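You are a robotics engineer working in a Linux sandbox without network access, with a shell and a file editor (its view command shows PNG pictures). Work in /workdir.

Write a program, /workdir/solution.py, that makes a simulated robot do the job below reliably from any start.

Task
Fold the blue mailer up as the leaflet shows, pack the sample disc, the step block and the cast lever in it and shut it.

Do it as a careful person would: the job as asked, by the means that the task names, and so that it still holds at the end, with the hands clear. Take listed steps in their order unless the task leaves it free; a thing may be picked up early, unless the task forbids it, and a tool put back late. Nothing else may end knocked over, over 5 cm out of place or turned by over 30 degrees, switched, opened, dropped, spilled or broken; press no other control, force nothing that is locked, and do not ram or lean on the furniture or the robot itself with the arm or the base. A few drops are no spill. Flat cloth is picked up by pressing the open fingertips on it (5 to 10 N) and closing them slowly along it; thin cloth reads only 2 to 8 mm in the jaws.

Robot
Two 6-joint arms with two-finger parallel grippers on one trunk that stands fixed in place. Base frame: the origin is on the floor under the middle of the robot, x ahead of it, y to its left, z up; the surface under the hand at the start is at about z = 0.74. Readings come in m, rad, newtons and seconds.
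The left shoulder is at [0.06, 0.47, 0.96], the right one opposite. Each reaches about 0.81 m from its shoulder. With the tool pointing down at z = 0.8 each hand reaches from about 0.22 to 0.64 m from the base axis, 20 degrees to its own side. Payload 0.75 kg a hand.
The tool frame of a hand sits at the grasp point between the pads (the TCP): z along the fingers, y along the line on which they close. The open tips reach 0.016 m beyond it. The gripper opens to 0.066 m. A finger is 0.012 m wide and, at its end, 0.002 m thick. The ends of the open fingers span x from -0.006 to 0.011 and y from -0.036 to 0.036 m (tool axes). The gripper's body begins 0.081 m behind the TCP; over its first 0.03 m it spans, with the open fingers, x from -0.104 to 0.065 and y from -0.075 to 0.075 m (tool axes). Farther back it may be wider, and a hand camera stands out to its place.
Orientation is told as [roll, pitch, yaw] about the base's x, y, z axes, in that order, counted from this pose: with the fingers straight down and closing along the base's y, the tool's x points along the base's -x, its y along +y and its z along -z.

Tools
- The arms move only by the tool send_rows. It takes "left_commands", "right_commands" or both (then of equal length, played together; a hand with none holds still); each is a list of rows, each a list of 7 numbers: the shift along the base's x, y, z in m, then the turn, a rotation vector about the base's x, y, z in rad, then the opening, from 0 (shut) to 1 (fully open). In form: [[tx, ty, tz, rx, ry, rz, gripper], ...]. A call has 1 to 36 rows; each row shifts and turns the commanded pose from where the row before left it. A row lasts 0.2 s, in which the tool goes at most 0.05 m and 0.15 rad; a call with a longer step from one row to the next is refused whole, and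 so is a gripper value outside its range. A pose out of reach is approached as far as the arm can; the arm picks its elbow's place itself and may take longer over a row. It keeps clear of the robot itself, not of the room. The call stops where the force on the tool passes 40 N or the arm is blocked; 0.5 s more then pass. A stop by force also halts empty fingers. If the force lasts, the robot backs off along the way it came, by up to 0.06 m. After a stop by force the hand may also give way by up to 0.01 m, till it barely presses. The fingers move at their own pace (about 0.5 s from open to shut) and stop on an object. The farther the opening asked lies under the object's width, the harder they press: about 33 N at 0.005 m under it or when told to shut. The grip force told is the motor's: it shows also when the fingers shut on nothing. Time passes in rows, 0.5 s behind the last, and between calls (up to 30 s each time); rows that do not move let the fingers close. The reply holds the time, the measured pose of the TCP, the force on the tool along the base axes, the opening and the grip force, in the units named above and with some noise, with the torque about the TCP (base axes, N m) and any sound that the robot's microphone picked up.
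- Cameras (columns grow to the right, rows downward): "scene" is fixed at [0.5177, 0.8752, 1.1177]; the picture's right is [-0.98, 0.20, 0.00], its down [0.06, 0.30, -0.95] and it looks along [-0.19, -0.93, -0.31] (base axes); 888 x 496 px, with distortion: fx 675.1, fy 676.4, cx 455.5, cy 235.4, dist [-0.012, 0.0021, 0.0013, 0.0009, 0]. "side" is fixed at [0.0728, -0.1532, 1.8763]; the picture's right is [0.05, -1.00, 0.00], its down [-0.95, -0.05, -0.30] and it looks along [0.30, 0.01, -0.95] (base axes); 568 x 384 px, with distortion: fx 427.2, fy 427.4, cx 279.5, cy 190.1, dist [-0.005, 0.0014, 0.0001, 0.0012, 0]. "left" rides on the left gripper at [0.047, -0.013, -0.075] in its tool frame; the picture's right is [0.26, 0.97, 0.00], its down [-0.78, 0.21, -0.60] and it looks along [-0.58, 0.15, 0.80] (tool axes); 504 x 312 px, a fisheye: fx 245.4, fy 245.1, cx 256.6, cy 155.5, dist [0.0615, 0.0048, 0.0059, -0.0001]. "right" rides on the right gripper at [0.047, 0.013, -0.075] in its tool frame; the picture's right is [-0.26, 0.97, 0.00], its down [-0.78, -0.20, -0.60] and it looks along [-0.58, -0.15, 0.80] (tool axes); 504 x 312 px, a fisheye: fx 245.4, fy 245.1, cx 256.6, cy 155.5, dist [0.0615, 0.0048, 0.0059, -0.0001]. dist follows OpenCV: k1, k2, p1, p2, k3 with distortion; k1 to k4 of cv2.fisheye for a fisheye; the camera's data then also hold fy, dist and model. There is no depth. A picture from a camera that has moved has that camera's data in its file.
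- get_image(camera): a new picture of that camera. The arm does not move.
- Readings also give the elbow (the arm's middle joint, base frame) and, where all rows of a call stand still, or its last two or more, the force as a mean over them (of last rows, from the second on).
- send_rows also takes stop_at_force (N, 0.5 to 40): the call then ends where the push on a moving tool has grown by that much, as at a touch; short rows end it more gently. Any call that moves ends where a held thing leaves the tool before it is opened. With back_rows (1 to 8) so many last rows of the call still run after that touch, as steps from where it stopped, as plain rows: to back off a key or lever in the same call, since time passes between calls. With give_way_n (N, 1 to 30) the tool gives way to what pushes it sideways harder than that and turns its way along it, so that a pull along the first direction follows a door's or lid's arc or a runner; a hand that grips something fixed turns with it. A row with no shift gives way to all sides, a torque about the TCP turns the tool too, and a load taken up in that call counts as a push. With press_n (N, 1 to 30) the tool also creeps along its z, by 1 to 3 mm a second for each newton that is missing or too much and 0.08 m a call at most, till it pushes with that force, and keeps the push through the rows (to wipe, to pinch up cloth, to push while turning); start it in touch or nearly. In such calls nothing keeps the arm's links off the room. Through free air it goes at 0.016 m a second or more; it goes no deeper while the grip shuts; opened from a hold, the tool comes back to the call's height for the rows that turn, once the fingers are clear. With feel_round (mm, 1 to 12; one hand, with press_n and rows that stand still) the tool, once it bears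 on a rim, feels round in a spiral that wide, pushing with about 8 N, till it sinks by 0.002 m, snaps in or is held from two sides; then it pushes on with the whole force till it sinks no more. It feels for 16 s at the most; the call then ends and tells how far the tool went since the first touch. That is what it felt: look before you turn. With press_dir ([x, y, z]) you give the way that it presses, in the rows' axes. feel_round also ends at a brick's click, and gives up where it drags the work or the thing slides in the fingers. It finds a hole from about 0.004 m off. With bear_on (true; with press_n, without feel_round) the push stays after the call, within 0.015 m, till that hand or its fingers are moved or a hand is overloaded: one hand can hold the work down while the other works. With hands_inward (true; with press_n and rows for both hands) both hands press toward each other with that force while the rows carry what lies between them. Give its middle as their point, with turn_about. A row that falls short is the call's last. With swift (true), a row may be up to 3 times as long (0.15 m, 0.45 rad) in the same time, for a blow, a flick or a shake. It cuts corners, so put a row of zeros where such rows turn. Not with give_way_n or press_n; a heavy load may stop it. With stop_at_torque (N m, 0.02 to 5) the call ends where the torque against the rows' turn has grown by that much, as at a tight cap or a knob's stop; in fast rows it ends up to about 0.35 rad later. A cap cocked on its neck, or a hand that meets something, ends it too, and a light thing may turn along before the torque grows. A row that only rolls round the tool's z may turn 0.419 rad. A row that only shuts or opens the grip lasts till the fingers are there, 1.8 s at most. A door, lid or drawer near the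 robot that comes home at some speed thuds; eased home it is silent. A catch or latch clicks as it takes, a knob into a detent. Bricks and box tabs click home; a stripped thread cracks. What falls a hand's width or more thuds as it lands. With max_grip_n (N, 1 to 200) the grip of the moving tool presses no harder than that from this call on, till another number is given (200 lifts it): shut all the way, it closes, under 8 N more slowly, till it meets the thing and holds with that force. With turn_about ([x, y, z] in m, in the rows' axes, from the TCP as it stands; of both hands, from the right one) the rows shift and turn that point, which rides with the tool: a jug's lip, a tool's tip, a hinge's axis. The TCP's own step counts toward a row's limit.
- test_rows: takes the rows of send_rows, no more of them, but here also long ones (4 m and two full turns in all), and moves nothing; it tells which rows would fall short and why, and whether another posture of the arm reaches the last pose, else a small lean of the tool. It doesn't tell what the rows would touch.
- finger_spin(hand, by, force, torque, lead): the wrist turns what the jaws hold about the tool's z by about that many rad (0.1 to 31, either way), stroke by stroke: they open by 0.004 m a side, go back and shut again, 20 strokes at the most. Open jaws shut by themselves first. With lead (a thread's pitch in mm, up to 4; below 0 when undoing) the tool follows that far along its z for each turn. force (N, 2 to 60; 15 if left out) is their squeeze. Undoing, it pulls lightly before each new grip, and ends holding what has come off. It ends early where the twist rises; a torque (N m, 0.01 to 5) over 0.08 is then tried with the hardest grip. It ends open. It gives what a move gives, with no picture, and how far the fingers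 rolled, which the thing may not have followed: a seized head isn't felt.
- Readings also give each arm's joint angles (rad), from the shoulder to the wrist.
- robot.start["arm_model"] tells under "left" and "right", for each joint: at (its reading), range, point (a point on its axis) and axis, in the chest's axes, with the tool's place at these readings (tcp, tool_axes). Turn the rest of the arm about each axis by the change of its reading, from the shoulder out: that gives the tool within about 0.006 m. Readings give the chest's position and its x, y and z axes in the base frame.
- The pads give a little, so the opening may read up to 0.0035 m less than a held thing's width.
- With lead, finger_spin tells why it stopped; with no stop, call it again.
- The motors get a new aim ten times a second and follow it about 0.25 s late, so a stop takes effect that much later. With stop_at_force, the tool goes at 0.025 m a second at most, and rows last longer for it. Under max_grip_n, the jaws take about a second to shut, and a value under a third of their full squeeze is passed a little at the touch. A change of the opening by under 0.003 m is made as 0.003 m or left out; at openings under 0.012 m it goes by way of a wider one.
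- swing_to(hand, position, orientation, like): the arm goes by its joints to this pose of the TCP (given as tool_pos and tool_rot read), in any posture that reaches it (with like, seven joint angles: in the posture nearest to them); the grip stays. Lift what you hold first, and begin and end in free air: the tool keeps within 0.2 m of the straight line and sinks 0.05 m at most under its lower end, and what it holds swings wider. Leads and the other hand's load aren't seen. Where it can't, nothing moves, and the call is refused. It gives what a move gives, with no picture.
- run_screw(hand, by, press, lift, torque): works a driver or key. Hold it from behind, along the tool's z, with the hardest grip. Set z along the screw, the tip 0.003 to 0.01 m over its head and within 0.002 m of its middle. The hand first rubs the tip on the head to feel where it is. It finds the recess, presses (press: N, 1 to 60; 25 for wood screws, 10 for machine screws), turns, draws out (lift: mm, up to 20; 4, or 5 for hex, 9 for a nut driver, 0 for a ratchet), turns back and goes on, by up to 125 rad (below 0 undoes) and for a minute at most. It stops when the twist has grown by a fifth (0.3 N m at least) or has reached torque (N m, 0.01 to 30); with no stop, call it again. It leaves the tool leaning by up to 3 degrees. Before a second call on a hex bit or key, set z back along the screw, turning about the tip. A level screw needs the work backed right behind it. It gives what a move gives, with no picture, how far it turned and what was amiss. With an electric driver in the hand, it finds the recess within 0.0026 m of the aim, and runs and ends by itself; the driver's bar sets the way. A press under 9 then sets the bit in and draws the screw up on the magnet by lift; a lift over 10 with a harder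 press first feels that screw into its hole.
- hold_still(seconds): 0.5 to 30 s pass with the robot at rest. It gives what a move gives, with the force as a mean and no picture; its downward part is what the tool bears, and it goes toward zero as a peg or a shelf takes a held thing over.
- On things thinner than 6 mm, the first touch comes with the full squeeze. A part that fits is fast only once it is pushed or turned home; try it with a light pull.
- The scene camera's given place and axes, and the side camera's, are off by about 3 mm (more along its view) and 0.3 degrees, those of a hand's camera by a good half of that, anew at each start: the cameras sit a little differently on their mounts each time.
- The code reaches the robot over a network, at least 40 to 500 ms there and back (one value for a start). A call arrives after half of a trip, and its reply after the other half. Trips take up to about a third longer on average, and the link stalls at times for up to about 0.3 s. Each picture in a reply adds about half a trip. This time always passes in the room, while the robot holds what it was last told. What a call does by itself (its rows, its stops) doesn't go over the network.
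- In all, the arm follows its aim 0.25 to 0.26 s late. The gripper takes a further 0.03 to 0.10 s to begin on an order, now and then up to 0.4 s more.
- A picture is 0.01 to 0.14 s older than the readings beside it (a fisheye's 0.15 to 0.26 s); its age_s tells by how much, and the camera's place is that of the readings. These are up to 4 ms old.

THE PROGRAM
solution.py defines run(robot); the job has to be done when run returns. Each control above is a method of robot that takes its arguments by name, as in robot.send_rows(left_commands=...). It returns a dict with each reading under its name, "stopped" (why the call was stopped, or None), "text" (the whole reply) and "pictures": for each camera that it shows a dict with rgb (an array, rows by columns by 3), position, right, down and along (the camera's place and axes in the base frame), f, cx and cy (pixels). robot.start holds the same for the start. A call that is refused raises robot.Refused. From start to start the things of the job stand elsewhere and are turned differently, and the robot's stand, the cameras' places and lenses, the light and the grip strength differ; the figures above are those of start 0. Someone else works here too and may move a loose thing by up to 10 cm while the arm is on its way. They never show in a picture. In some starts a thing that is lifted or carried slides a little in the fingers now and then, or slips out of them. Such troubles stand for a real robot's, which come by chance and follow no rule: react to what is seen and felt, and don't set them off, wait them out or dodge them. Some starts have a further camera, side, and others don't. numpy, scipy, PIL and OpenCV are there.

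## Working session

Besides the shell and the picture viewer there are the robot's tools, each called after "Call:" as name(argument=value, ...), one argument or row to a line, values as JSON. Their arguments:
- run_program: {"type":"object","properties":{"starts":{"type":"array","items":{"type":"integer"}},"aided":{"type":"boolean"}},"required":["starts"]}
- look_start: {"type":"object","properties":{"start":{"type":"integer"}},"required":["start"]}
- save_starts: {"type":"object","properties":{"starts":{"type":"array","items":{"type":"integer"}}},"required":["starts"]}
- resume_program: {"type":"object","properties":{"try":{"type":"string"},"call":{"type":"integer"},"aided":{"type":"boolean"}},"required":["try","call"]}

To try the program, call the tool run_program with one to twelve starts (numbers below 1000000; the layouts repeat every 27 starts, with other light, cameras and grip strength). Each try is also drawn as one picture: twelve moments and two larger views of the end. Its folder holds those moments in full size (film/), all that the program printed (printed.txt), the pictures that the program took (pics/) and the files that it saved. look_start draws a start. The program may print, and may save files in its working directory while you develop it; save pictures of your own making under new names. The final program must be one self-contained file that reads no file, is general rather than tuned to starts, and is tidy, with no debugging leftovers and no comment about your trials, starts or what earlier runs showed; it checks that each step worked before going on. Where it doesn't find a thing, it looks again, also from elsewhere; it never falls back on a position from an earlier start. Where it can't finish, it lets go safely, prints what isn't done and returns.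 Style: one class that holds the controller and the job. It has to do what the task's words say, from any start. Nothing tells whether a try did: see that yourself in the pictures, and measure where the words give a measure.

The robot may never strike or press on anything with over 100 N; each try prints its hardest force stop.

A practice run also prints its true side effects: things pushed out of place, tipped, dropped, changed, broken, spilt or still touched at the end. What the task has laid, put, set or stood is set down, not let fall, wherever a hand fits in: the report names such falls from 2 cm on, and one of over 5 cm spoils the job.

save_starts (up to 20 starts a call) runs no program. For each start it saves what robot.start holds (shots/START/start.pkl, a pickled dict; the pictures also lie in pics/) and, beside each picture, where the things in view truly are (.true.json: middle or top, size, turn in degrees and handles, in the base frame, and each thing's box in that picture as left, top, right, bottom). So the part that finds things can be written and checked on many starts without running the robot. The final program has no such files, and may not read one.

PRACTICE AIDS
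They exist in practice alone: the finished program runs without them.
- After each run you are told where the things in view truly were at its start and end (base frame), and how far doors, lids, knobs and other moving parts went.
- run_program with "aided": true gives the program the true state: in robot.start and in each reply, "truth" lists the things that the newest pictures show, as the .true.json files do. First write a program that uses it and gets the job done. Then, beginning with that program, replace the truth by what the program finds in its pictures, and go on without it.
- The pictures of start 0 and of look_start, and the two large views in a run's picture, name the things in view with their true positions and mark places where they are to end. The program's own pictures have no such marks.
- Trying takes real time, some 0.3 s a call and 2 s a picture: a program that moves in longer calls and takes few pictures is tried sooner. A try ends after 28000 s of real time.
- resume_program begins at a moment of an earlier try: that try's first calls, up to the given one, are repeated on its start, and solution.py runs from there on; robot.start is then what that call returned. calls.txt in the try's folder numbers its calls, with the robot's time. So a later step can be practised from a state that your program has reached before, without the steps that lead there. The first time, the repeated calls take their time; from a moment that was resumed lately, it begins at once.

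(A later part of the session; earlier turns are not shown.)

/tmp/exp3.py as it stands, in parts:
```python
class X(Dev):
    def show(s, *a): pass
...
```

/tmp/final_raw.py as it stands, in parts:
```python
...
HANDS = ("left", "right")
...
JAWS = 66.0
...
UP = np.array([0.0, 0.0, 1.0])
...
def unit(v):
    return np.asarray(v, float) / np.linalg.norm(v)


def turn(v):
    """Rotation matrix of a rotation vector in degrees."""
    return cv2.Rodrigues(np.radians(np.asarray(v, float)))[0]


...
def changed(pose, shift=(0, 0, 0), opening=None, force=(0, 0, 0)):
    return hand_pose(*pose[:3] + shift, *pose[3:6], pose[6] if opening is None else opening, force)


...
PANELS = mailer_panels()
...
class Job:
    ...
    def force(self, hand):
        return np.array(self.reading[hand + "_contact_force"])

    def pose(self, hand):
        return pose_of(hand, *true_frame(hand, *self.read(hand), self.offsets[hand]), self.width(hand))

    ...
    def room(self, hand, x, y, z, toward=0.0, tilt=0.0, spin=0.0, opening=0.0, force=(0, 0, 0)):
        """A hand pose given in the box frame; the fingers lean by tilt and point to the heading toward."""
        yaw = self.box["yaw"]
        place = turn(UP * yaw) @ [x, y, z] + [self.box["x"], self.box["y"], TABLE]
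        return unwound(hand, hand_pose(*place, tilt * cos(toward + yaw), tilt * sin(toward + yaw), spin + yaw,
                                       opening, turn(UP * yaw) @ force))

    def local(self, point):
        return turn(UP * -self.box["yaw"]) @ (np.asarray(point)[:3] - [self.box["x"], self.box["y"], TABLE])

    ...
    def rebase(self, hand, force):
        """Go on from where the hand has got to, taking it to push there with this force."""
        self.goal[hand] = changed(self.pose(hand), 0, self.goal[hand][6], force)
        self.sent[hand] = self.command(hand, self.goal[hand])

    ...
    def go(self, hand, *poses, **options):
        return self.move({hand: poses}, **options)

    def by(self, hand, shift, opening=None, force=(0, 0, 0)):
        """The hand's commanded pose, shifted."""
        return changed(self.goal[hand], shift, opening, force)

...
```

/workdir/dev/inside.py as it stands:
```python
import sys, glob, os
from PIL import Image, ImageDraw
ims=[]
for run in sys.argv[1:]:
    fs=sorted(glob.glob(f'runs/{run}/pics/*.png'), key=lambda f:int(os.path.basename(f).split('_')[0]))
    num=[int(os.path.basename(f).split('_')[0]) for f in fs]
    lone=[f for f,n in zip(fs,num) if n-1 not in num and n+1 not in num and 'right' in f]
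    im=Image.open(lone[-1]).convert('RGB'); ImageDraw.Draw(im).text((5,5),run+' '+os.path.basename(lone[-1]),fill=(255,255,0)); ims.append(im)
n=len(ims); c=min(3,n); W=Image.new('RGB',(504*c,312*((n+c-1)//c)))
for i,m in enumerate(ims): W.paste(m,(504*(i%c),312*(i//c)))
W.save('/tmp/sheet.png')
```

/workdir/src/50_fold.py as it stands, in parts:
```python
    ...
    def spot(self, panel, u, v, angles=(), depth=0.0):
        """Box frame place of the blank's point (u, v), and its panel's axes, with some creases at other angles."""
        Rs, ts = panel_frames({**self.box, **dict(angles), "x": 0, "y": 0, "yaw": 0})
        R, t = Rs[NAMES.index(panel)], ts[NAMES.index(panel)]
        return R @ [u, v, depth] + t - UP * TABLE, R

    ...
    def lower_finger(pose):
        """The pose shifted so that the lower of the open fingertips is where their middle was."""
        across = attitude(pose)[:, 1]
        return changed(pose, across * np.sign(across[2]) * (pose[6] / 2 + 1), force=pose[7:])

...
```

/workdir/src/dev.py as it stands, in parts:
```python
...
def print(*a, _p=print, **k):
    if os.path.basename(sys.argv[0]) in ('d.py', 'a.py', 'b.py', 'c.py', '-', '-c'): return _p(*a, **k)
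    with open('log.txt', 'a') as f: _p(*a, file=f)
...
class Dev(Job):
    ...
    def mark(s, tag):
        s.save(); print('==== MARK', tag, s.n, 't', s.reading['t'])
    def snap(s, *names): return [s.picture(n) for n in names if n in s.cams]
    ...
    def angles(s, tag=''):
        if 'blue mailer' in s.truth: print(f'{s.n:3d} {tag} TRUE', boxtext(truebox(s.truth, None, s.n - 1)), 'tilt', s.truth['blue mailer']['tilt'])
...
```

```bash
cd /workdir && python3 dev/inside.py 125_start4036; cat mk.sh; for r in 124_start4022 124_start3023 125_start4030 125_start4031 125_start4039; do echo $r; awk '{print $1,$2,$4}' runs/$r/calls.txt | awk '{printf "%s%s ", ($3=="get_image"?"I":($3=="send_rows"?"":"H")), ($3=="send_rows"?$1:"")} NR==300{exit}' | cut -c300-1300; echo; done
```

```text
#!/bin/bash
cat /workdir/src/[0-9]*.py /workdir/src/dev.py - > /workdir/solution.py
python3 -m py_compile /workdir/solution.py
124_start4022
9 110 111 112 113 I I I 117 118 119 120 121 122 123 124 125 I I I 129 130 131 132 133 134 135 136 I I I 140 141 142 143 144 145 146 147 148 149 150 151 152 153 154 155 156 I I I 160 161 162 I I I 166 167 168 169 170 171 172 173 174 175 176 I I I 180 181 182 183 184 185 186 187 188 189 190 191 192 193 194 I I I 198 199 200 201 202 203 H 205 206 207 208 209 210 I I I 214 215 216 217 218 219 220 221 222 223 224 225 226 227 228 229 230 231 232 233 234 235 236 237 238 239 240 241 242 243 244 245 246 247 I I I 251 252 253 254 255 I I I 259 260 261 262 263 264 265 266 267 I I I 271 272 273 274 275 276 277 278 H 280 281 282 283 284 I I I 288 289 290 291 292 293 294 295 296 297 298 299 300 

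124_start3023
09 110 111 I I I 115 116 117 118 119 120 121 122 123 124 I I I 128 129 130 131 132 133 134 135 136 I I I 140 141 142 143 144 145 146 147 148 149 I I I 153 154 155 156 157 158 159 160 161 162 I I I 166 167 168 169 170 171 172 173 174 175 176 177 178 179 180 I I I 184 185 186 187 188 189 190 191 192 193 194 195 196 197 198 I I I 202 203 204 I I I 208 209 210 211 212 213 214 215 216 217 I I I 221 222 223 224 225 226 227 228 229 I I I 233 234 235 236 237 238 239 240 241 242 243 244 245 246 247 I I I 251 252 253 254 255 256 H 258 259 260 261 262 263 I I I 267 268 269 270 271 272 273 274 275 276 277 278 279 280 281 282 283 284 285 286 287 288 289 290 291 292 293 294 295 296 297 298 299 300 

125_start4030
109 110 111 112 113 114 115 116 117 118 I I I 122 123 124 125 126 127 128 129 130 131 I I I 135 136 137 138 139 140 141 142 143 I I I 147 148 149 150 151 152 153 154 155 156 157 I I I 161 162 163 164 165 166 167 168 169 170 171 172 173 174 175 176 177 178 I I I 182 183 184 I I I 188 189 190 191 192 193 194 195 196 197 198 I I I 202 203 204 205 206 207 208 209 210 211 212 213 214 215 216 217 I I I 221 222 223 224 225 226 227 228 229 230 231 232 233 234 235 I I I 239 240 241 242 243 244 H 246 247 248 249 250 251 I I I 255 256 257 258 259 260 261 262 263 264 265 266 267 268 269 270 271 272 273 274 275 276 277 278 279 280 281 282 283 284 285 286 287 288 289 290 291 292 293 294 I I I 298 299 300 

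125_start4031
109 110 111 112 113 I I I 117 118 119 120 121 122 123 124 125 126 I I I 130 131 132 133 134 135 136 137 138 139 I I I 143 144 145 146 147 148 149 150 151 152 I I I 156 157 158 159 160 161 162 163 164 165 166 167 168 169 I I I 173 174 175 176 177 178 179 180 181 182 183 184 185 186 187 I I I 191 192 193 I I I 197 198 199 200 201 202 203 204 I I I 208 209 210 211 212 213 214 215 216 217 218 219 I I I 223 224 225 226 227 228 H 230 231 232 233 234 235 I I I 239 240 241 242 243 244 245 246 247 248 249 250 251 252 253 254 255 256 257 258 259 260 261 262 263 264 265 266 267 268 I I I 272 273 274 275 276 I I I 280 281 282 283 284 285 286 287 I I I 291 292 293 294 295 296 297 298 H 300 

125_start4039
09 110 111 112 113 114 115 116 117 118 119 120 121 122 I I I 126 127 128 129 130 131 132 133 134 I I I 138 139 140 141 142 143 144 145 146 147 I I I 151 152 153 154 155 156 157 158 I I I 162 163 164 165 166 167 168 169 170 I I I 174 175 176 177 178 179 180 181 182 183 184 I I I 188 189 190 191 192 193 194 195 196 197 198 199 200 201 202 203 204 205 I I I 209 210 211 I I I 215 216 217 218 219 220 221 222 223 224 225 226 I I I 230 231 232 233 234 235 236 237 238 239 240 241 242 243 I I I 247 248 249 250 251 252 253 254 255 256 257 258 259 260 261 262 263 I I I 267 268 269 270 271 272 H 274 275 276 277 278 279 I I I 283 284 285 286 287 288 289 290 291 292 293 294 295 296 297 298 299 300 
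```

View /tmp/sheet.png

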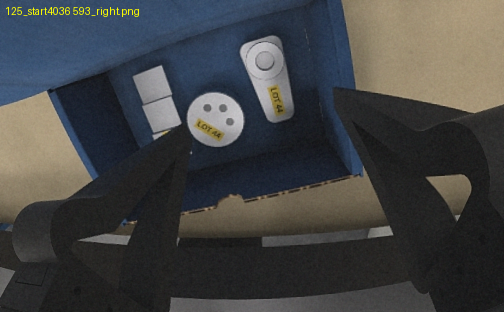

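```bash
cd /workdir && cp -r src src_bak9 && cat > /tmp/frontlog.py <<'EOF'
class D2(Dev):
    verbose=False
    def call(s, name, **kw):
        r = Dev.call(s, name, **kw)
        if s.verbose and name != 'get_image':
            f = sys._getframe(1); names=[]
            while f and len(names)<6:
                if f.f_code.co_name not in ('move','go','call','attempt','run','<module>'): names.append(f.f_code.co_name)
                f=f.f_back
            Q=turn(UP*-s.box['yaw'])
            print(s.n, '/'.join(names[:2]), '|'.join(k[0]+str(len(v)) for k,v in kw.items() if k.endswith('commands')),
                  *[f"{h[0]} at {s.local(s.pose(h))} F {Q@-s.force(h)}" for h in HANDS])
        return r
    def hold(s,*a):
        s.verbose=True; s.mark('hold'); return Dev.hold(s,*a)
def run(robot):
    j=D2(robot); j.span=(0,3); j.patience=3
    try: j.run()
    except Exception:
        import traceback; print(traceback.format_exc())
EOF
./mk.sh < /tmp/frontlog.py
```

```text
(no output)
```

Call:
run_program(
  starts=[4022,4030,4031,4039],
  aided=true,
)

```text
start 4022: the program ran to its end; ended at 387 s after 227 calls; force stops 1, the hardest at 40 N; side effects: none; picture: runs/126_start4022/film.png
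truly, at the start (base frame, m): blue mailer middle [0.271, 0.004, 0.741], turned -118.0 degrees; sample disc middle [0.327, 0.5, 0.748], turned 8.0 degrees; blue mailer inside top [0.275, 0.002, 0.743], turned -118.0 degrees; step block middle [0.286, 0.349, 0.748], turned 108.0 degrees; cast lever middle [0.459, -0.256, 0.748], turned -167.0 degrees; blue mailer back wall middle [0.356, -0.041, 0.741], turned to -0.0 degrees (shut 90.0, open 0.0); blue mailer lid middle [0.44, -0.085, 0.741], turned to -0.0 degrees (shut 90.0, open 0.0); blue mailer right back ear middle [0.298, -0.148, 0.741], turned to 0.0 degrees (shut 90.0, open 0.0); blue mailer right lid wing middle [0.387, -0.185, 0.741], turned to 0.0 degrees (shut 90.0, open 0.0); blue mailer left back ear middle [0.412, 0.069, 0.741], turned to 0.0 degrees (shut 90.0, open 0.0); blue mailer right outer wall middle [0.209, -0.113, 0.741], turned to 0.0 degrees (shut 90.0, open 0.0); blue mailer left lid wing middle [0.493, 0.015, 0.741], turned to 0.0 degrees (shut 90.0, open 0.0); blue mailer left outer wall middle [0.333, 0.122, 0.741], turned to 0.0 degrees (shut 90.0, open 0.0); blue mailer right wall top middle [0.191, -0.147, 0.741], turned to 0.0 degrees (shut 90.0, open 0.0); blue mailer front wall middle [0.186, 0.049, 0.741], turned to 0.0 degrees (shut 90.0, open 0.0); blue mailer tuck flap middle [0.52, -0.127, 0.741], turned to -0.0 degrees (shut 90.0, open 0.0)
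truly, at the end (base frame, m): blue mailer middle [0.376, 0.051, 0.741], turned -8.0 degrees; sample disc middle [0.327, 0.5, 0.748], turned 8.0 degrees; blue mailer inside top [0.376, 0.055, 0.743], turned -8.0 degrees; step block middle [0.428, 0.436, 0.748], turned 178.0 degrees; cast lever middle [0.425, -0.442, 0.748], turned 178.0 degrees; blue mailer left lid wing middle [0.292, 0.256, 0.742], turned to 0.1 degrees (shut 90.0, open 0.0); blue mailer tuck flap middle [0.417, 0.329, 0.742], turned to 0.0 degrees (shut 90.0, open 0.0); blue mailer lid middle [0.404, 0.239, 0.742], turned to -0.0 degrees (shut 90.0, open 0.0); blue mailer left back ear middle [0.268, 0.163, 0.742], turned to 0.2 degrees (shut 90.0, open 0.0); blue mailer back wall middle [0.39, 0.146, 0.742], turned to 0.0 degrees (shut 90.0, open 0.0); blue mailer right lid wing middle [0.515, 0.223, 0.742], turned to 0.2 degrees (shut 90.0, open 0.0); blue mailer left outer wall middle [0.244, 0.07, 0.742], turned to 0.0 degrees (shut 90.0, open 0.0); blue mailer right back ear middle [0.511, 0.127, 0.742], turned to 0.4 degrees (shut 90.0, open 0.0); blue mailer left wall top middle [0.207, 0.076, 0.742], turned to 0.1 degrees (shut 90.0, open 0.0); blue mailer left inner wall middle [0.17, 0.081, 0.742], turned to -0.0 degrees (shut 90.0, open 0.0); blue mailer right front ear middle [0.478, -0.042, 0.776], turned to -42.7 degrees (shut 90.0, open 0.0)
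truly, parts that move: blue mailer back wall turns from 90 (shut) to 0 (open) degrees: -0 at the start, -0 to 0.1 on the way, 0 at the end; blue mailer lid turns from 90 (shut) to 0 (open) degrees: -0 at the start, -0.1 to -0 on the way, -0 at the end; blue mailer right back ear turns from 90 (shut) to 0 (open) degrees: 0 at the start, 0 to 0.4 on the way, 0.4 at the end; blue mailer right lid wing turns from 90 (shut) to 0 (open) degrees: 0 at the start, 0 to 0.2 on the way, 0.2 at the end; blue mailer left back ear turns from 90 (shut) to 0 (open) degrees: 0 at the start, 0 to 0.2 on the way, 0.2 at the end; blue mailer right outer wall turns from 90 (shut) to 0 (open) degrees: 0 at the start, 0 to 0.3 on the way, 0 at the end; blue mailer left lid wing turns from 90 (shut) to 0 (open) degrees: 0 at the start, 0 to 0.1 on the way, 0.1 at the end; blue mailer left outer wall turns from 90 (shut) to 0 (open) degrees: 0 at the start, 0 to 0.2 on the way, 0 at the end

start 4030: the program ran to its end; ended at 319 s after 191 calls; force stops 0; side effects: none; picture: runs/126_start4030/film.png
truly, at the start (base frame, m): blue mailer middle [0.324, -0.132, 0.741], turned -108.0 degrees; sample disc middle [0.52, 0.239, 0.748], turned 123.0 degrees; blue mailer inside top [0.328, -0.134, 0.743], turned -108.0 degrees; step block middle [0.422, 0.277, 0.748], turned 173.0 degrees; cast lever middle [0.446, -0.361, 0.748], turned 120.0 degrees; blue mailer right back ear middle [0.376, -0.278, 0.741], turned to 0.0 degrees (shut 90.0, open 0.0); blue mailer right lid wing middle [0.47, -0.299, 0.741], turned to 0.0 degrees (shut 90.0, open 0.0); blue mailer back wall middle [0.416, -0.162, 0.741], turned to -0.0 degrees (shut 90.0, open 0.0); blue mailer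 lid middle [0.505, -0.192, 0.741], turned to -0.0 degrees (shut 90.0, open 0.0); blue mailer left inner wall middle [0.389, 0.065, 0.741], turned to 0.0 degrees (shut 90.0, open 0.0); blue mailer right outer wall middle [0.283, -0.259, 0.741], turned to 0.0 degrees (shut 90.0, open 0.0); blue mailer left wall top middle [0.378, 0.03, 0.741], turned to 0.0 degrees (shut 90.0, open 0.0); blue mailer right wall top middle [0.271, -0.295, 0.741], turned to 0.0 degrees (shut 90.0, open 0.0); blue mailer left front ear middle [0.273, 0.014, 0.741], turned to -0.0 degrees (shut 90.0, open 0.0); blue mailer left outer wall middle [0.366, -0.006, 0.741], turned to 0.0 degrees (shut 90.0, open 0.0); blue mailer right inner wall middle [0.259, -0.33, 0.741], turned to 0.0 degrees (shut 90.0, open 0.0)
truly, at the end (base frame, m): blue mailer middle [0.38, 0.035, 0.741], turned -7.0 degrees; sample disc middle [0.33, 0.439, 0.748], turned -56.0 degrees; blue mailer inside top [0.381, 0.039, 0.743], turned -7.0 degrees; step block middle [0.432, 0.439, 0.748], turned -1.0 degrees; cast lever middle [0.431, -0.441, 0.748], turned -1.0 degrees; blue mailer tuck flap middle [0.413, 0.314, 0.742], turned to 0.0 degrees (shut 90.0, open 0.0); blue mailer left lid wing middle [0.291, 0.238, 0.742], turned to 0.1 degrees (shut 90.0, open 0.0); blue mailer lid middle [0.403, 0.224, 0.742], turned to -0.0 degrees (shut 90.0, open 0.0); blue mailer left back ear middle [0.27, 0.143, 0.742], turned to 0.2 degrees (shut 90.0, open 0.0); blue mailer back wall middle [0.392, 0.13, 0.742], turned to 0.0 degrees (shut 90.0, open 0.0); blue mailer right lid wing middle [0.515, 0.211, 0.742], turned to 0.1 degrees (shut 90.0, open 0.0); blue mailer right back ear middle [0.513, 0.114, 0.742], turned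 to 0.2 degrees (shut 90.0, open 0.0); blue mailer front wall middle [0.373, -0.023, 0.776], turned to 95.2 degrees (shut 90.0, open 0.0); blue mailer left outer wall middle [0.248, 0.05, 0.742], turned to 0.0 degrees (shut 90.0, open 0.0); blue mailer right front ear middle [0.486, -0.055, 0.776], turned to -40.6 degrees (shut 90.0, open 0.0); blue mailer left front ear middle [0.256, -0.027, 0.776], turned to -40.6 degrees (shut 90.0, open 0.0)
truly, parts that move: blue mailer right back ear turns from 90 (shut) to 0 (open) degrees: 0 at the start, 0 to 0.2 on the way, 0.2 at the end; blue mailer right lid wing turns from 90 (shut) to 0 (open) degrees: 0 at the start, 0 to 0.1 on the way, 0.1 at the end; blue mailer back wall turns from 90 (shut) to 0 (open) degrees: -0 at the start, -0 to -0 on the way, 0 at the end; blue mailer lid turns from 90 (shut) to 0 (open) degrees: -0 at the start, -0 to 0.1 on the way, -0 at the end; blue mailer left inner wall turns from 90 (shut) to 0 (open) degrees: 0 at the start, 0 to 0 on the way, -0 at the end; blue mailer right outer wall turns from 90 (shut) to 0 (open) degrees: 0 at the start, 0 to 0.2 on the way, 0 at the end; blue mailer left wall top turns from 90 (shut) to 0 (open) degrees: 0 at the start, 0 to 0.3 on the way, 0.2 at the end; blue mailer right wall top turns from 90 (shut) to 0 (open) degrees: 0 at the start, 0 to 0.2 on the way, 0.2 at the end

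start 4031: the program ran to its end; ended at 347 s after 213 calls; force stops 0; side effects: none; picture: runs/126_start4031/film.png
truly, at the start (base frame, m): blue mailer middle [0.247, -0.051, 0.741], turned -115.0 degrees; sample disc middle [0.463, 0.166, 0.748], turned 7.0 degrees; blue mailer inside top [0.251, -0.053, 0.743], turned -115.0 degrees; step block middle [0.544, 0.302, 0.748], turned 166.0 degrees; cast lever middle [0.422, -0.314, 0.748], turned -87.0 degrees; blue mailer back wall middle [0.334, -0.092, 0.741], turned to -0.0 degrees (shut 90.0, open 0.0); blue mailer right back ear middle [0.281, -0.202, 0.741], turned to 0.0 degrees (shut 90.0, open 0.0); blue mailer lid middle [0.42, -0.132, 0.741], turned to -0.0 degrees (shut 90.0, open 0.0); blue mailer right lid wing middle [0.372, -0.234, 0.741], turned to 0.0 degrees (shut 90.0, open 0.0); blue mailer right outer wall middle [0.191, -0.171, 0.741], turned to 0.0 degrees (shut 90.0, open 0.0); blue mailer left back ear middle [0.385, 0.02, 0.741], turned to 0.0 degrees (shut 90.0, open 0.0); blue mailer right wall top middle [0.175, -0.206, 0.741], turned to 0.0 degrees (shut 90.0, open 0.0); blue mailer left lid wing middle [0.468, -0.03, 0.741], turned to 0.0 degrees (shut 90.0, open 0.0); blue mailer left inner wall middle [0.336, 0.137, 0.741], turned to 0.0 degrees (shut 90.0, open 0.0); blue mailer tuck flap middle [0.502, -0.171, 0.741], turned to -0.0 degrees (shut 90.0, open 0.0); blue mailer left wall top middle [0.32, 0.104, 0.741], turned to 0.0 degrees (shut 90.0, open 0.0)
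truly, at the end (base frame, m): blue mailer middle [0.368, 0.035, 0.741], turned -8.0 degrees; sample disc middle [0.323, 0.437, 0.748], turned 143.0 degrees; blue mailer inside top [0.369, 0.039, 0.743], turned -8.0 degrees; step block middle [0.423, 0.439, 0.748], turned -179.0 degrees; cast lever middle [0.421, -0.44, 0.748], turned -178.0 degrees; blue mailer tuck flap middle [0.408, 0.313, 0.741], turned to 0.0 degrees (shut 90.0, open 0.0); blue mailer left lid wing middle [0.283, 0.24, 0.742], turned to 0.1 degrees (shut 90.0, open 0.0); blue mailer lid middle [0.395, 0.223, 0.742], turned to -0.0 degrees (shut 90.0, open 0.0); blue mailer left back ear middle [0.26, 0.146, 0.742], turned to 0.1 degrees (shut 90.0, open 0.0); blue mailer back wall middle [0.382, 0.13, 0.742], turned to 0.0 degrees (shut 90.0, open 0.0); blue mailer right lid wing middle [0.507, 0.208, 0.742], turned to 0.1 degrees (shut 90.0, open 0.0); leaflet middle [0.653, -0.407, 0.873], turned -99.0 degrees; blue mailer right back ear middle [0.503, 0.111, 0.742], turned to 0.3 degrees (shut 90.0, open 0.0); blue mailer right front ear middle [0.472, -0.058, 0.777], turned to -43.4 degrees (shut 90.0, open 0.0); blue mailer front wall middle [0.36, -0.023, 0.776], turned to 96.1 degrees (shut 90.0, open 0.0); blue mailer left outer wall middle [0.237, 0.053, 0.742], turned to 0.0 degrees (shut 90.0, open 0.0)
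truly, parts that move: blue mailer back wall turns from 90 (shut) to 0 (open) degrees: -0 at the start, -0 to -0 on the way, 0 at the end; blue mailer right back ear turns from 90 (shut) to 0 (open) degrees: 0 at the start, 0 to 0.3 on the way, 0.3 at the end; blue mailer lid turns from 90 (shut) to 0 (open) degrees: -0 at the start, -0 to -0 on the way, -0 at the end; blue mailer right lid wing turns from 90 (shut) to 0 (open) degrees: 0 at the start, 0 to 0.1 on the way, 0.1 at the end; blue mailer right outer wall turns from 90 (shut) to 0 (open) degrees: 0 at the start, 0 to 0 on the way, 0 at the end; blue mailer left back ear turns from 90 (shut) to 0 (open) degrees: 0 at the start, 0 to 0.1 on the way, 0.1 at the end; blue mailer right wall top turns from 90 (shut) to 0 (open) degrees: 0 at the start, 0 to 0.2 on the way, 0.2 at the end; blue mailer left lid wing turns from 90 (shut) to 0 (open) degrees: 0 at the start, 0 to 0.1 on the way, 0.1 at the end

start 4039: the program ran to its end; ended at 424 s after 251 calls; force stops 0; side effects: none; picture: runs/126_start4039/film.png
truly, at the start (base frame, m): blue mailer middle [0.243, -0.062, 0.741], turned -113.0 degrees; sample disc middle [0.628, 0.066, 0.748], turned -33.0 degrees; blue mailer inside top [0.247, -0.064, 0.743], turned -113.0 degrees; step block middle [0.402, 0.178, 0.748], turned -54.0 degrees; cast lever middle [0.428, -0.343, 0.748], turned 134.0 degrees; blue mailer left inner wall middle [0.323, 0.13, 0.741], turned to 0.0 degrees (shut 90.0, open 0.0); blue mailer left wall top middle [0.309, 0.095, 0.741], turned to 0.0 degrees (shut 90.0, open 0.0); blue mailer left outer wall middle [0.294, 0.061, 0.741], turned to 0.0 degrees (shut 90.0, open 0.0); blue mailer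 left back ear middle [0.378, 0.015, 0.741], turned to 0.0 degrees (shut 90.0, open 0.0); blue mailer left front ear middle [0.203, 0.087, 0.741], turned to -0.0 degrees (shut 90.0, open 0.0); blue mailer back wall middle [0.332, -0.099, 0.741], turned to -0.0 degrees (shut 90.0, open 0.0); blue mailer right back ear middle [0.284, -0.212, 0.741], turned to 0.0 degrees (shut 90.0, open 0.0); blue mailer lid middle [0.419, -0.135, 0.741], turned to -0.0 degrees (shut 90.0, open 0.0); blue mailer right lid wing middle [0.376, -0.24, 0.741], turned to 0.0 degrees (shut 90.0, open 0.0); blue mailer right outer wall middle [0.192, -0.185, 0.741], turned to 0.0 degrees (shut 90.0, open 0.0); blue mailer left lid wing middle [0.463, -0.031, 0.741], turned to 0.0 degrees (shut 90.0, open 0.0)
truly, at the end (base frame, m): blue mailer middle [0.372, 0.048, 0.741], turned -10.0 degrees; sample disc middle [0.33, 0.439, 0.748], turned 138.0 degrees; blue mailer inside top [0.373, 0.052, 0.743], turned -10.0 degrees; step block middle [0.432, 0.438, 0.748], turned 0.0 degrees; cast lever middle [0.422, -0.441, 0.748], turned 3.0 degrees; blue mailer left lid wing middle [0.294, 0.256, 0.742], turned to 0.1 degrees (shut 90.0, open 0.0); blue mailer tuck flap middle [0.42, 0.325, 0.741], turned to 0.0 degrees (shut 90.0, open 0.0); blue mailer lid middle [0.405, 0.236, 0.742], turned to -0.0 degrees (shut 90.0, open 0.0); blue mailer left back ear middle [0.268, 0.162, 0.742], turned to 0.1 degrees (shut 90.0, open 0.0); blue mailer back wall middle [0.389, 0.143, 0.742], turned to 0.0 degrees (shut 90.0, open 0.0); blue mailer right lid wing middle [0.516, 0.217, 0.742], turned to 0.2 degrees (shut 90.0, open 0.0); leaflet middle [0.641, -0.453, 0.873], turned -106.0 degrees; blue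 mailer left outer wall middle [0.241, 0.071, 0.742], turned to 0.0 degrees (shut 90.0, open 0.0); blue mailer right back ear middle [0.509, 0.12, 0.742], turned to 0.3 degrees (shut 90.0, open 0.0); blue mailer left wall top middle [0.204, 0.077, 0.742], turned to 0.2 degrees (shut 90.0, open 0.0); blue mailer left inner wall middle [0.167, 0.084, 0.742], turned to 0.0 degrees (shut 90.0, open 0.0)
truly, parts that move: blue mailer left inner wall turns from 90 (shut) to 0 (open) degrees: 0 at the start, 0 to 0.1 on the way, 0 at the end; blue mailer left wall top turns from 90 (shut) to 0 (open) degrees: 0 at the start, 0 to 0.3 on the way, 0.2 at the end; blue mailer left outer wall turns from 90 (shut) to 0 (open) degrees: 0 at the start, 0 to 0.1 on the way, 0 at the end; blue mailer left back ear turns from 90 (shut) to 0 (open) degrees: 0 at the start, 0 to 0.1 on the way, 0.1 at the end; blue mailer left front ear turns from 90 (shut) to 0 (open) degrees: -0 at the start, -74.4 to 0.1 on the way, -42.3 at the end; blue mailer back wall turns from 90 (shut) to 0 (open) degrees: -0 at the start, -0 to -0 on the way, 0 at the end; blue mailer right back ear turns from 90 (shut) to 0 (open) degrees: 0 at the start, 0 to 0.3 on the way, 0.3 at the end; blue mailer lid turns from 90 (shut) to 0 (open) degrees: -0 at the start, -0 to -0 on the way, -0 at the end
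```

```bash
cd /workdir && for r in 4022 4039; do echo == $r; sed -n '/MARK hold/,$p' runs/126_start$r/log.txt | cut -c1-190; done
```

```text
== 4022
==== MARK hold 143 t 239.9
144 hold/hold l20 l at [23.  34.  10.3] F [-0.  -0.8  0.2] r at [-393.5    3.8  211.9] F [-0.8  1.4 -0.3]
145 settle/hold l1 l at [22.7 34.2  9.7] F [-1.8 -2.  -1.5] r at [-393.6    3.8  211.8] F [0.3 1.8 0. ]
146 settle/hold l1 l at [20.1 30.1 11.4] F [-0.2 -1.3 -0.7] r at [-393.7    3.9  211.8] F [-1.7  1.2 -0.7]
147 land/hold l1 l at [20.6 29.5  8.8] F [-0.9 -1.9 -1.7] r at [-393.8    3.9  211.8] F [-1.2  1.9  0.7]
148 land/hold l1 l at [20.4 29.3  7. ] F [-1.6 -2.1 -0.8] r at [-393.8    4.   211.8] F [-0.3  2.2  0.1]
149 land/hold l1 l at [20.9 29.7  2.9] F [-1.2 -2.6 -1.7] r at [-393.8    4.   211.8] F [-0.6  2.7  0.2]
150 land/hold l1 l at [20.2 29.   2.2] F [-4.  -3.3 -5.8] r at [-393.9    4.   211.8] F [-0.2  1.1 -0.2]
151 bear_down/hold l4 l at [20.  28.8  1.8] F [ -2.9  -3.4 -17.1] r at [-393.9    4.   211.9] F [-0.   1.1  0.5]
152 bear_down/hold l3 l at [19.8 28.4  2.2] F [ -4.2  -3.  -12.3] r at [-394.     4.   211.9] F [0.  2.1 0.4]
152 bears l at [19.8 28.4  2.2] err [-0.1 -0.3  0.4] F [ -4.2  -3.  -12.3] w 0.0
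153 look (378,48,83.2)  [443 0.96 x1] d(5.8,1.6,0.2) 
156 bear_down/raise_front_wall l3 l at [21.  29.3  2. ] F [ -4.2  -4.  -20.7] r at [-392.8    5.5  211.9] F [0.5 1.4 0.3]
157 bear_down/raise_front_wall l3 l at [21.  29.4  2.1] F [ -1.6  -3.4 -14.8] r at [-392.8    5.5  211.9] F [-0.5  0.7 -0.3]
157 bears l at [21.  29.4  2.1] err [0.1 0.  0.1] F [ -1.6  -3.4 -14.8] w 0.0
158 pry_front_wall/raise_front_wall r22 l at [21.  29.4  2.1] F [ -3.2  -3.5 -16.6] r at [-114.    27.9   25.1] F [ 0.6 -0.9 -2.5]
159 settle/pry_front_wall r1 l at [21.  29.4  2.1] F [ -2.8  -3.9 -14.8] r at [-110.4   24.3   25.3] F [ 2.2 -0.8 -0.9]
160 land/pry_front_wall r1 l at [20.9 29.4  2.1] F [ -3.   -3.4 -15. ] r at [-110.3   24.3   22.4] F [ 1.8 -0.9 -1.7]
161 land/pry_front_wall r1 l at [21.1 29.3  2.1] F [ -1.5  -2.9 -15.2] r at [-109.7   24.    21.4] F [ 3.1 -0.7 -4.8]
161 table r at [-109.7   24.    21.4] err [0. 0. 0.] F [ 3.1 -0.7 -4.8] w 65.9
162 pry_front_wall/raise_front_wall r5 l at [22.3 28.7  1.9] F [ -2.2  -1.9 -14.5] r at [-100.6   46.4   21.4] F [ 4.7  3.5 -8.5]
162 slid r at [-100.6   46.4   21.4] err [ 1.1  7.1 -0.1] F [ 4.7  3.5 -8.5] w 65.9
   slip [ 2.2 21.4  0.5]
   # 163 ['stopped in row 7 (left hand): the force on the tool passed its limit at 40 N (the readings are from after the stop); the commanded pose is now the measured one']
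163 pry_front_wall/raise_front_wall r15 l at [21.7 26.2  5.2] F [-0.5 -0.5  0. ] r at [-94.4  47.4  26. ] F [-0.9  0.2 -0.2]
raising the front wall: stopped in row 7 (left hand): the force on the tool passed its limit at 40 N (the readings are from after the stop); the commanded pose is now the measured one
==== TROUBLE 163
164 let_go/_run_code l3|r3 l at [20.9 26.3  6.1] F [ 1.4  1.2 -3.4] r at [-95.5  45.5  25.8] F [ 0.1 -0.4 -0.7]
165 let_go/_run_code l2|r2 l at [46.1 28.2 32.8] F [2.7 3.  2.8] r at [-121.1   47.    52.4] F [-1.8  1.5  1.3]
166 release/let_go l4|r4 l at [ 45.7  27.5 122.6] F [0.3 0.  2.5] r at [-120.2   44.6  123.1] F [0.4 0.2 0.6]
167 go_home/release l20|r20 l at [282.3  82.3 212.1] F [ 0.8  3.5 -0.6] r at [-390.     0.6  210.8] F [-0.5  0.6  2.3]
168 go_home/release l1 l at [286.   83.7 211. ] F [ 0.3  2.7 -0.2] r at [-390.4    1.5  211.4] F [0.1 0.6 2.3]
169 go_home/release r1 l at [286.2  84.1 211.3] F [0.5 2.2 1. ] r at [-391.7   -1.6  214.5] F [-0.8  2.4  0.2]
170 look_about/_run_code l2|r2 l at [286.   84.2 210.9] F [ 0.8  2.4 -0.6] r at [-391.7   -1.5  214.4] F [-1.7  2.4 -0.2]
171 look (379,54,81.8)  [716 0.96 x1] d(6.0,2.4,0.8) 
174 go_home/look_about l1|r1 l at [277.2  91.4 210.8] F [-0.7  2.5  0.1] r at [-398.6  -10.4  214.2] F [-0.6  1.7 -0.4]
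175 go_home/look_about l1 l at [277.   91.9 209.2] F [-1.1 -2.7  1.5] r at [-398.7  -10.3  214.2] F [-0.8  2.1 -0.2]
176 go_home/look_about r1 l at [277.   91.7 209.2] F [-0.5 -3.   0.3] r at [-396.3   -7.6  211.1] F [ 0.2  0.  -1.5]
177 look (379,55,81.8)  [709 0.96 x1] d(5.8,2.5,0.8) 
==== MARK hold 179 t 289.9
180 hold/hold l20 l at [25.8 31.  10.1] F [-0.1 -0.7 -1.3] r at [-396.5   -7.2  209.8] F [ 0.2 -0.3 -0.6]
181 settle/hold l1 l at [22.2 32.2  9.5] F [ 0.5  0.9 -1.6] r at [-396.5   -7.1  209.7] F [ 0.6  0.1 -1.8]
182 settle/hold l1 l at [20.6 30.9 10.3] F [-1.  -1.8 -1. ] r at [-396.5   -7.1  209.6] F [ 0.6 -0.5 -1.9]
183 land/hold l1 l at [19.9 30.6  6.9] F [-0.5 -2.1 -0.9] r at [-396.6   -7.   209.5] F [ 0.6 -0.1 -1.1]
184 land/hold l1 l at [19.9 30.8  5.1] F [-1.  -1.9 -1.9] r at [-396.6   -7.   209.4] F [-0.2  0.7 -0.6]
185 land/hold l1 l at [20.1 31.4  2.2] F [-2.5 -3.3 -5.1] r at [-396.6   -6.9  209.3] F [-0.1  0.3 -0.8]
186 land/hold l1 l at [18.9 30.4  2.1] F [-4.1 -3.1 -9.5] r at [-396.7   -7.   209.2] F [0.3 0.5 0. ]
187 bear_down/hold l3 l at [18.2 29.7  1.8] F [ -2.4  -2.7 -13.8] r at [-396.7   -6.9  209.1] F [-0.3 -0.2 -0.4]
188 bear_down/hold l3 l at [18.2 29.7  1.8] F [ -3.   -2.9 -12.9] r at [-396.7   -6.9  209. ] F [-0.7 -0.   0.1]
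188 bears l at [18.2 29.7  1.8] err [0. 0. 0.] F [ -3.   -2.9 -12.9] w 0.0
189 look (381,52,81.9)  [450 0.97 x1] d(5.7,1.6,-0.1) 
192 bear_down/raise_front_wall l3 l at [20.8 32.   1.7] F [  0.5  -1.1 -17.5] r at [-394.    -3.8  208.9] F [ 0.6 -0.4 -0.7]
193 bear_down/raise_front_wall l3 l at [20.7 32.   1.7] F [ -0.7  -1.5 -19.3] r at [-394.    -3.8  208.8] F [ 1.5  0.  -1.6]
193 bears l at [20.7 32.   1.7] err [-0.1 -0.  -0. ] F [ -0.7  -1.5 -19.3] w 0.0
194 pry_front_wall/raise_front_wall r22 l at [20.7 32.   1.7] F [ -1.8  -1.7 -19.8] r at [-110.1   24.1   25.2] F [ 0.7  0.4 -1.3]
195 settle/pry_front_wall r1 l at [20.7 32.   1.7] F [ -1.2  -1.5 -20.1] r at [-111.4   25.4   23.1] F [-0.5  1.3  0. ]
196 settle/pry_front_wall r1 l at [20.7 31.9  1.7] F [ -2.6  -1.7 -19.9] r at [-110.8   26.3   23.2] F [-1.3  0.3  0.4]
197 settle/pry_front_wall r1 l at [20.7 31.9  1.7] F [ -0.5  -1.6 -20.9] r at [-108.4   26.5   24.7] F [ 1.1 -0.5  1.1]
198 land/pry_front_wall r1 l at [20.7 31.9  1.7] F [ -1.8  -2.  -20.4] r at [-107.4   26.4   22.9] F [ 2.4 -2.1 -1.3]
199 land/pry_front_wall r1 l at [20.7 31.9  1.7] F [ -2.6  -1.8 -19.4] r at [-107.    24.8   21.8] F [ 3.4 -2.7 -4.7]
200 land/pry_front_wall r1 l at [20.8 31.8  1.6] F [ -0.8  -1.1 -18.8] r at [-106.6   24.4   21.7] F [ 12.7  -6.8 -15.5]
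200 table r at [-106.6   24.4   21.7] err [0. 0. 0.] F [ 12.7  -6.8 -15.5] w 65.9
201 pry_front_wall/raise_front_wall r5 l at [20.9 31.9  1.6] F [ -3.4  -4.  -22.2] r at [-103.3   30.6   22.1] F [11.6  6.7 -4.6]
201 slid r at [-103.3   30.6   22.1] err [ -4.8 -10.5   0.4] F [11.6  6.7 -4.6] w 65.9
   slip [-0.5  5.6  1.2]
202 pry_front_wall/raise_front_wall r15 l at [22.  31.1  1.7] F [ -3.5  -2.4 -21. ] r at [-72.4  28.8  72. ] F [ 9.6 -1.3 -2.9]
202 lift r at [-72.4  28.8  72. ] err [-0.6 -1.7 -1.2] F [ 9.6 -1.3 -2.9] w 65.9
202  TRUE (376,51,82.0) front=51 tilt 0
202  l at [22.  31.1  1.7] err [ 1.2 -0.8 -0. ] F [ -3.5  -2.4 -21. ] w 0.0
203 pry_front_wall/raise_front_wall r4 l at [21.9 31.2  1.8] F [ -3.8  -2.8 -20.2] r at [-132.5   26.4   51.3] F [-0.7  0.6  0. ]
204 release/pry_front_wall r3 l at [21.9 31.1  1.8] F [ -3.1  -2.3 -19.7] r at [-133.4   25.6  129.3] F [-0.8 -0.   2.1]
205 go_home/release r19 l at [21.9 31.1  1.8] F [ -2.9  -2.1 -19.5] r at [-392.5   -9.5  217.1] F [-0.3 -0.1  1.4]
206 go_home/release r1 l at [21.8 31.1  1.8] F [ -3.6  -2.  -20.7] r at [-394.9   -6.9  215.9] F [-0.9  3.3 -0.4]
207 look (382,52,81.9) front=20 [398 0.96 x1] d(5.7,0.8,-0.1) 
210 raise_front_wall/_run_code r23 l at [21.5 32.1  1.8] F [ -1.9  -2.4 -20.7] r at [-164.9   28.9   13.6] F [ 1.7 -1.1 -1.9]
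211 settle/raise_front_wall r1 l at [21.5 32.1  1.8] F [ -1.5  -2.3 -20.9] r at [-161.2   29.9   11.3] F [ 0.3  0.3 -1.8]
212 raise_front_wall/_run_code r3 l at [21.5 32.1  1.8] F [ -2.4  -1.5 -20.6] r at [-119.3   31.5    4.6] F [ 2.1 -1.5 -1.6]
213 set_wall/raise_front_wall r9 l at [21.5 32.   1.8] F [ -0.7  -1.9 -19.9] r at [-35.2  26.9  43.4] F [ 5.6 -1.3 -4. ]
214 set_wall/raise_front_wall r11 l at [21.7 31.9  1.7] F [ -1.5  -0.8 -19.2] r at [-20.9  26.7  29.2] F [ 11.9  -3.7 -18.2]
215 set_wall/raise_front_wall r1 l at [21.7 31.9  1.7] F [ -0.5  -1.2 -21.2] r at [-18.4  26.7  24.5] F [  9.5  -2.6 -20.1]
216 set_wall/raise_front_wall  l at [21.6 31.9  1.7] F [ -2.6  -1.6 -20.5] r at [-16.4  26.6  20.7] F [  3.6  -0.3 -15.3]
216  r at [-16.4  26.6  20.7] err [-4.6 -3.4 -8.8] F [  3.6  -0.3 -15.3] w 0.0
216  l at [21.6 31.9  1.7] err [ 1.1 -1.1 -0. ] F [ -2.6  -1.6 -20.5] w 0.0
218 max TRUE (376,51,82.0) front=160 LFE=-75 RFE=-75 tilt 0
219 set_wall/raise_front_wall r11 l at [21.5 31.9  1.8] F [ -2.7  -1.4 -20.4] r at [-101.7   29.7   38.3] F [-2.6  1.   1.3]
220 raise_front_wall/_run_code l2 l at [21.4 31.9  1.9] F [ -3.6  -2.9 -12. ] r at [-101.9   29.8   38.2] F [-1.7  1.6  1.3]
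221 release/raise_front_wall l6|r6 l at [ 16.9  27.5 133.1] F [-0.7  0.2  2.1] r at [-101.9   28.9  125.3] F [-0.9  0.4  1.9]
222 go_home/release l21|r21 l at [272.8  84.2 222. ] F [ 0.3  2.6 -0.7] r at [-393.4   -5.8  212.7] F [0.7 0.7 2.2]
223 go_home/release l1 l at [279.3  93.6 211.3] F [0.2 3.  0.2] r at [-393.5   -5.9  213. ] F [-0.2  0.9  1.7]
224 go_home/release r1 l at [279.5  93.6 210.8] F [ 0.7  3.2 -0.4] r at [-394.8   -4.7  214.6] F [-0.4  2.5 -0.4]
225 look (381,54,82.0) front=98 LFE=-44 RFE=-45 [798 0.95 x1] d(5.4,2.6,-0.0) 
==== MARK raising the front wall 227 t 385.9
== 4039
==== MARK hold 202 t 331.4
203 hold/hold l20 l at [26.3 35.6  8.4] F [-1.4 -1.2 -1.2] r at [-392.9  -13.   211.7] F [-0.4  3.   0.1]
204 settle/hold l1 l at [20.7 32.6 10.2] F [-1.9 -2.5 -1.7] r at [-392.9  -12.9  211.7] F [-1.8  1.3  1.2]
205 settle/hold l1 l at [19.7 29.6 11.5] F [-0.6  0.2 -0.4] r at [-392.9  -12.9  211.6] F [-0.   1.5  0.3]
206 land/hold l1 l at [20.1 29.2  6.8] F [-1.7 -2.6 -1.4] r at [-392.9  -12.8  211.6] F [-0.9  2.6  0.6]
207 land/hold l1 l at [21.6 28.1  3.1] F [-1.5 -2.  -1.9] r at [-393.   -12.8  211.6] F [-0.7  2.   0.4]
208 land/hold l1 l at [20.6 27.8  2.2] F [-2.1 -1.9 -2.6] r at [-393.1  -12.7  211.6] F [-0.2  2.  -0.6]
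209 land/hold l1 l at [19.8 26.9  2.1] F [-3.8 -3.  -8.1] r at [-393.1  -12.7  211.6] F [-0.4  1.7 -1.2]
210 bear_down/hold l3 l at [19.2 26.5  1.7] F [ -2.8  -2.1 -15.7] r at [-393.1  -12.6  211.6] F [-0.2  1.7 -0.4]
211 bear_down/hold l3 l at [19.2 26.5  1.8] F [ -1.7  -2.1 -13.5] r at [-393.1  -12.6  211.6] F [0.4 1.8 0.4]
211 bears l at [19.2 26.5  1.8] err [0. 0. 0.] F [ -1.7  -2.1 -13.5] w 0.0
212 look (376,48,81.3)  [483 0.97 x1] d(5.5,1.3,0.3) 
215 bear_down/raise_front_wall l3 l at [20.7 27.8  1.8] F [ -1.1  -2.2 -16.3] r at [-391.7  -10.4  211.5] F [-0.6  2.3 -0.1]
216 bear_down/raise_front_wall l3 l at [20.7 27.8  1.7] F [  0.4  -2.  -17.5] r at [-391.7  -10.4  211.5] F [-0.4  1.7 -0.1]
216 bears l at [20.7 27.8  1.7] err [ 0.  0. -0.] F [  0.4  -2.  -17.5] w 0.0
217 pry_front_wall/raise_front_wall r22 l at [20.7 27.8  1.7] F [ -1.7  -1.9 -18.2] r at [-111.7   27.6   26.8] F [ 1.3  0.7 -1. ]
218 settle/pry_front_wall r1 l at [20.7 27.8  1.7] F [ -1.1  -2.4 -18.1] r at [-111.    25.5   23.7] F [ 1.4 -0.1 -2. ]
219 settle/pry_front_wall r1 l at [20.7 27.8  1.7] F [ -1.6  -2.9 -18.3] r at [-110.   26.   24.] F [ 1.6 -1.3 -1.4]
220 settle/pry_front_wall r1 l at [20.7 27.8  1.7] F [ -1.5  -2.7 -17.8] r at [-109.2   24.9   24.4] F [-1.4  0.8  1.1]
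221 land/pry_front_wall r1 l at [20.7 27.8  1.7] F [ -1.8  -2.5 -18.6] r at [-108.    24.1   23.5] F [ 0.9 -0.4 -0.9]
222 land/pry_front_wall r1 l at [20.7 27.7  1.7] F [ -1.   -1.9 -17.3] r at [-107.8   23.9   20.9] F [ 5.1 -1.3 -6.4]
223 land/pry_front_wall r1 l at [20.8 27.6  1.6] F [ -0.1   0.4 -16.4] r at [-107.2   23.2   20.9] F [  8.5  -3.5 -11.9]
223 table r at [-107.2   23.2   20.9] err [0. 0. 0.] F [  8.5  -3.5 -11.9] w 66.0
224 pry_front_wall/raise_front_wall r5 l at [23.2 26.9  1.6] F [ -7.5  -4.7 -22.3] r at [-100.7   38.7   20.8] F [12.9  3.3 -7.8]
224 slid r at [-100.7   38.7   20.8] err [-1.5 -1.8 -0. ] F [12.9  3.3 -7.8] w 66.0
   slip [ 2.1 13.7 -0.1]
225 pry_front_wall/raise_front_wall r14 l at [23.6 26.8  1.7] F [ -3.4  -2.8 -21. ] r at [-69.3  37.8  72.5] F [12.4 -1.3 -7.7]
225 lift r at [-69.3  37.8  72.5] err [-0.1 -0.9  0.5] F [12.4 -1.3 -7.7] w 66.0
225  TRUE (371,49,80.0) front=53 tilt 0
225  l at [23.6 26.8  1.7] err [ 2.9 -1.  -0.1] F [ -3.4  -2.8 -21. ] w 0.0
226 pry_front_wall/raise_front_wall r4 l at [23.3 26.8  1.6] F [ -5.   -2.9 -20.8] r at [-126.8   37.1   52.3] F [-0.4  0.4 -0.2]
227 release/pry_front_wall r3 l at [23.3 26.8  1.6] F [ -4.1  -2.9 -21.1] r at [-129.8   37.1  130. ] F [ 0.  -0.2  1.6]
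228 go_home/release r20 l at [23.2 26.8  1.6] F [ -3.8  -3.8 -19.9] r at [-386.1  -11.8  215.8] F [-0.4  0.1  2.1]
229 go_home/release r1 l at [23.2 26.8  1.6] F [ -3.3  -2.9 -21.2] r at [-391.4  -17.1  217. ] F [-1.8  2.5  0. ]
230 look (376,50,80.4) front=22 [412 0.97 x1] d(5.5,1.0,0.4) 
233 raise_front_wall/_run_code r24 l at [21.1 27.7  1.6] F [ -3.6  -1.8 -20.4] r at [-164.2   27.    13.4] F [ 1.9 -1.2 -1.8]
234 settle/raise_front_wall r1 l at [21.  27.7  1.6] F [ -3.5  -1.8 -19.6] r at [-161.5   28.    11.9] F [-0.7  0.7 -1. ]
235 settle/raise_front_wall r1 l at [21.  27.6  1.6] F [ -3.5  -2.5 -19.4] r at [-162.5   28.8   11.2] F [-1.6  0.5  0. ]
236 raise_front_wall/_run_code r3 l at [21.  27.6  1.6] F [ -2.5  -2.7 -20.1] r at [-119.3   32.9    7.5] F [ 1.6 -0.7 -1.1]
237 set_wall/raise_front_wall r9 l at [21.  27.6  1.6] F [ -3.   -2.6 -20.7] r at [-38.   28.5  40.8] F [ 4.8 -1.1 -4. ]
238 set_wall/raise_front_wall r11 l at [21.2 27.4  1.5] F [ -1.8  -2.  -19.9] r at [-23.4  28.3  26.9] F [ 15.5  -4.3 -19.1]
239 set_wall/raise_front_wall r1 l at [21.2 27.4  1.5] F [ -3.1  -2.7 -19.9] r at [-21.1  28.2  22.5] F [ 10.3  -2.4 -19.1]
240 set_wall/raise_front_wall  l at [21.1 27.4  1.6] F [ -2.3  -2.2 -19.8] r at [-19.4  28.1  18.7] F [  5.4   0.2 -12.8]
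240  r at [-19.4  28.1  18.7] err [ -7.6  -1.9 -10.8] F [  5.4   0.2 -12.8] w 0.0
240  l at [21.1 27.4  1.6] err [ 2.7 -1.3 -0.1] F [ -2.3  -2.2 -19.8] w 0.0
242 max TRUE (372,49,80.0) front=160 LFE=-74 RFE=-74 tilt 0
243 set_wall/raise_front_wall r11 l at [21.  27.4  1.6] F [ -3.3  -3.1 -20.3] r at [-102.4   30.2   40.1] F [-2.4  0.5  1.4]
244 raise_front_wall/_run_code l2 l at [20.2 26.8  1.7] F [ -2.2  -1.5 -11. ] r at [-103.1   30.6   39.4] F [-1.   0.2  1.6]
245 release/raise_front_wall l6|r6 l at [ 13.7  22.6 132.6] F [0.8 0.3 2.2] r at [-103.1   29.1  125.3] F [-0.2 -1.   1.6]
246 go_home/release l22|r22 l at [272.7  88.2 224. ] F [ 0.6  2.5 -1.1] r at [-392.4  -19.3  211.9] F [-0.5  0.3  2.4]
247 go_home/release l1 l at [278.9  96.9 211.6] F [0.1 2.8 0.3] r at [-393.   -19.5  212.7] F [0.5 0.3 1. ]
248 go_home/release r1 l at [279.   97.4 211. ] F [0.3 3.1 0. ] r at [-392.6  -20.7  215.7] F [-1.5  2.6 -0.3]
249 look (377,49,80.5) front=98 LFE=-45 RFE=-45 [810 0.96 x1] d(5.1,1.4,0.5) 
==== MARK raising the front wall 251 t 422.8
```

```bash
cd /workdir && grep -n "def pry_front_wall" -A32 src/50_fold.py; cat > /tmp/e1.py <<'EOF'
def run(robot):
    self=j=Dev(robot,("126_start4022",162))
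    crease, inward = self.spot("front", -61.5, 25)[0], turn(UP * self.box["yaw"])[:, 0]
    def at(share, beyond=0.0, thrust=0.0):
        point = self.spot("front", -130.7 - beyond, 25, {"front": 54 * share})[0]
        along = unit(crease - point)
        lift = (thrust > 0) * min(1.0, 0.3 + 3 * share) * 300 / np.linalg.norm(crease - point)
        force = thrust * along + lift * np.cross(along, PANELS["front"].axis)
        return self.lower_finger(self.room("right", *point, 0, 35 - 8 * share, -90, JAWS, force))
    try:
        self.rebase("right", -self.force("right"))
        slip = self.goal["right"][:3] - at(0)[:3]
        arc = [at(share, -1, 10) for share in np.linspace(0, 1, 12) ** 1.3]
        arc = [changed(pose, slip, force=pose[7:]) for pose in arc]
        j.snap('scene','right','left'); j.angles()
        for p in [self.by("right", 0, force=10 * inward - 5 * UP), *arc]:
            self.go("right", p, speed=100); j.show('right'); j.show('left'); j.snap('right'); j.angles()
    except Exception:
        import traceback; print(traceback.format_exc()); j.snap('scene','right','left'); j.angles()
EOF
./mk.sh < /tmp/e1.py
```

```text
166:    def pry_front_wall(self):
167-        """Crease the front wall up by the grip of one fingertip on its edge, while the left hand presses the base."""
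168-        crease, inward = self.spot("front", -61.5, 25)[0], turn(UP * self.box["yaw"])[:, 0]
169-
170-        def at(share, beyond=0.0, thrust=0.0):
171-            point = self.spot("front", -130.7 - beyond, 25, {"front": 54 * share})[0]
172-            along = unit(crease - point)
173-            lift = (thrust > 0) * min(1.0, 0.3 + 3 * share) * 300 / np.linalg.norm(crease - point)
174-            force = thrust * along + lift * np.cross(along, PANELS["front"].axis)
175-            return self.lower_finger(self.room("right", *point, 0, 35 - 8 * share, -90, JAWS, force))
176-
177-        self.go("right", changed(at(0, 6), UP * 70), changed(at(0, 6), UP * 5))
178-        self.settle("right")
179-        self.land("right")
180-        self.show("right", 'table')  #D
181-        way = unit(np.cross(UP, self.goal["right"][:3] - shoulder_of("right")))
182-        way *= np.sign(way @ inward)
183-        self.go("right", self.by("right", 0, force=UP * -7),
184-                self.by("right", way * 8 / (way @ inward), force=7 * (way - UP)), speed=25)
185-        self.show("right", 'slid')  #D
186-        self.rebase("right", -self.force("right"))
187-        slip = self.goal["right"][:3] - at(0)[:3]
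188-        print('   slip', turn(UP * -self.box["yaw"]) @ slip)  #D
189-        arc = [at(share, -1, 10) for share in np.linspace(0, 1, 12) ** 1.3]
190-        arc = [changed(pose, slip, force=pose[7:]) for pose in arc]
191-        self.go("right", self.by("right", 0, force=10 * inward - 5 * UP), *arc, speed=100)
192-        self.show("right", 'lift'); self.angles(); self.show("left")  #D
193-        self.go("right", changed(at(0.9, 25), slip), changed(at(0.3, 35), slip))
194-        self.release("right")
195-        self.look({"front": 12})
196-
197-    def break_back_wall(self):
198-        """Tip the mailer by its front wall, get under a wing and swing the lid up, to crease the back wall."""
```

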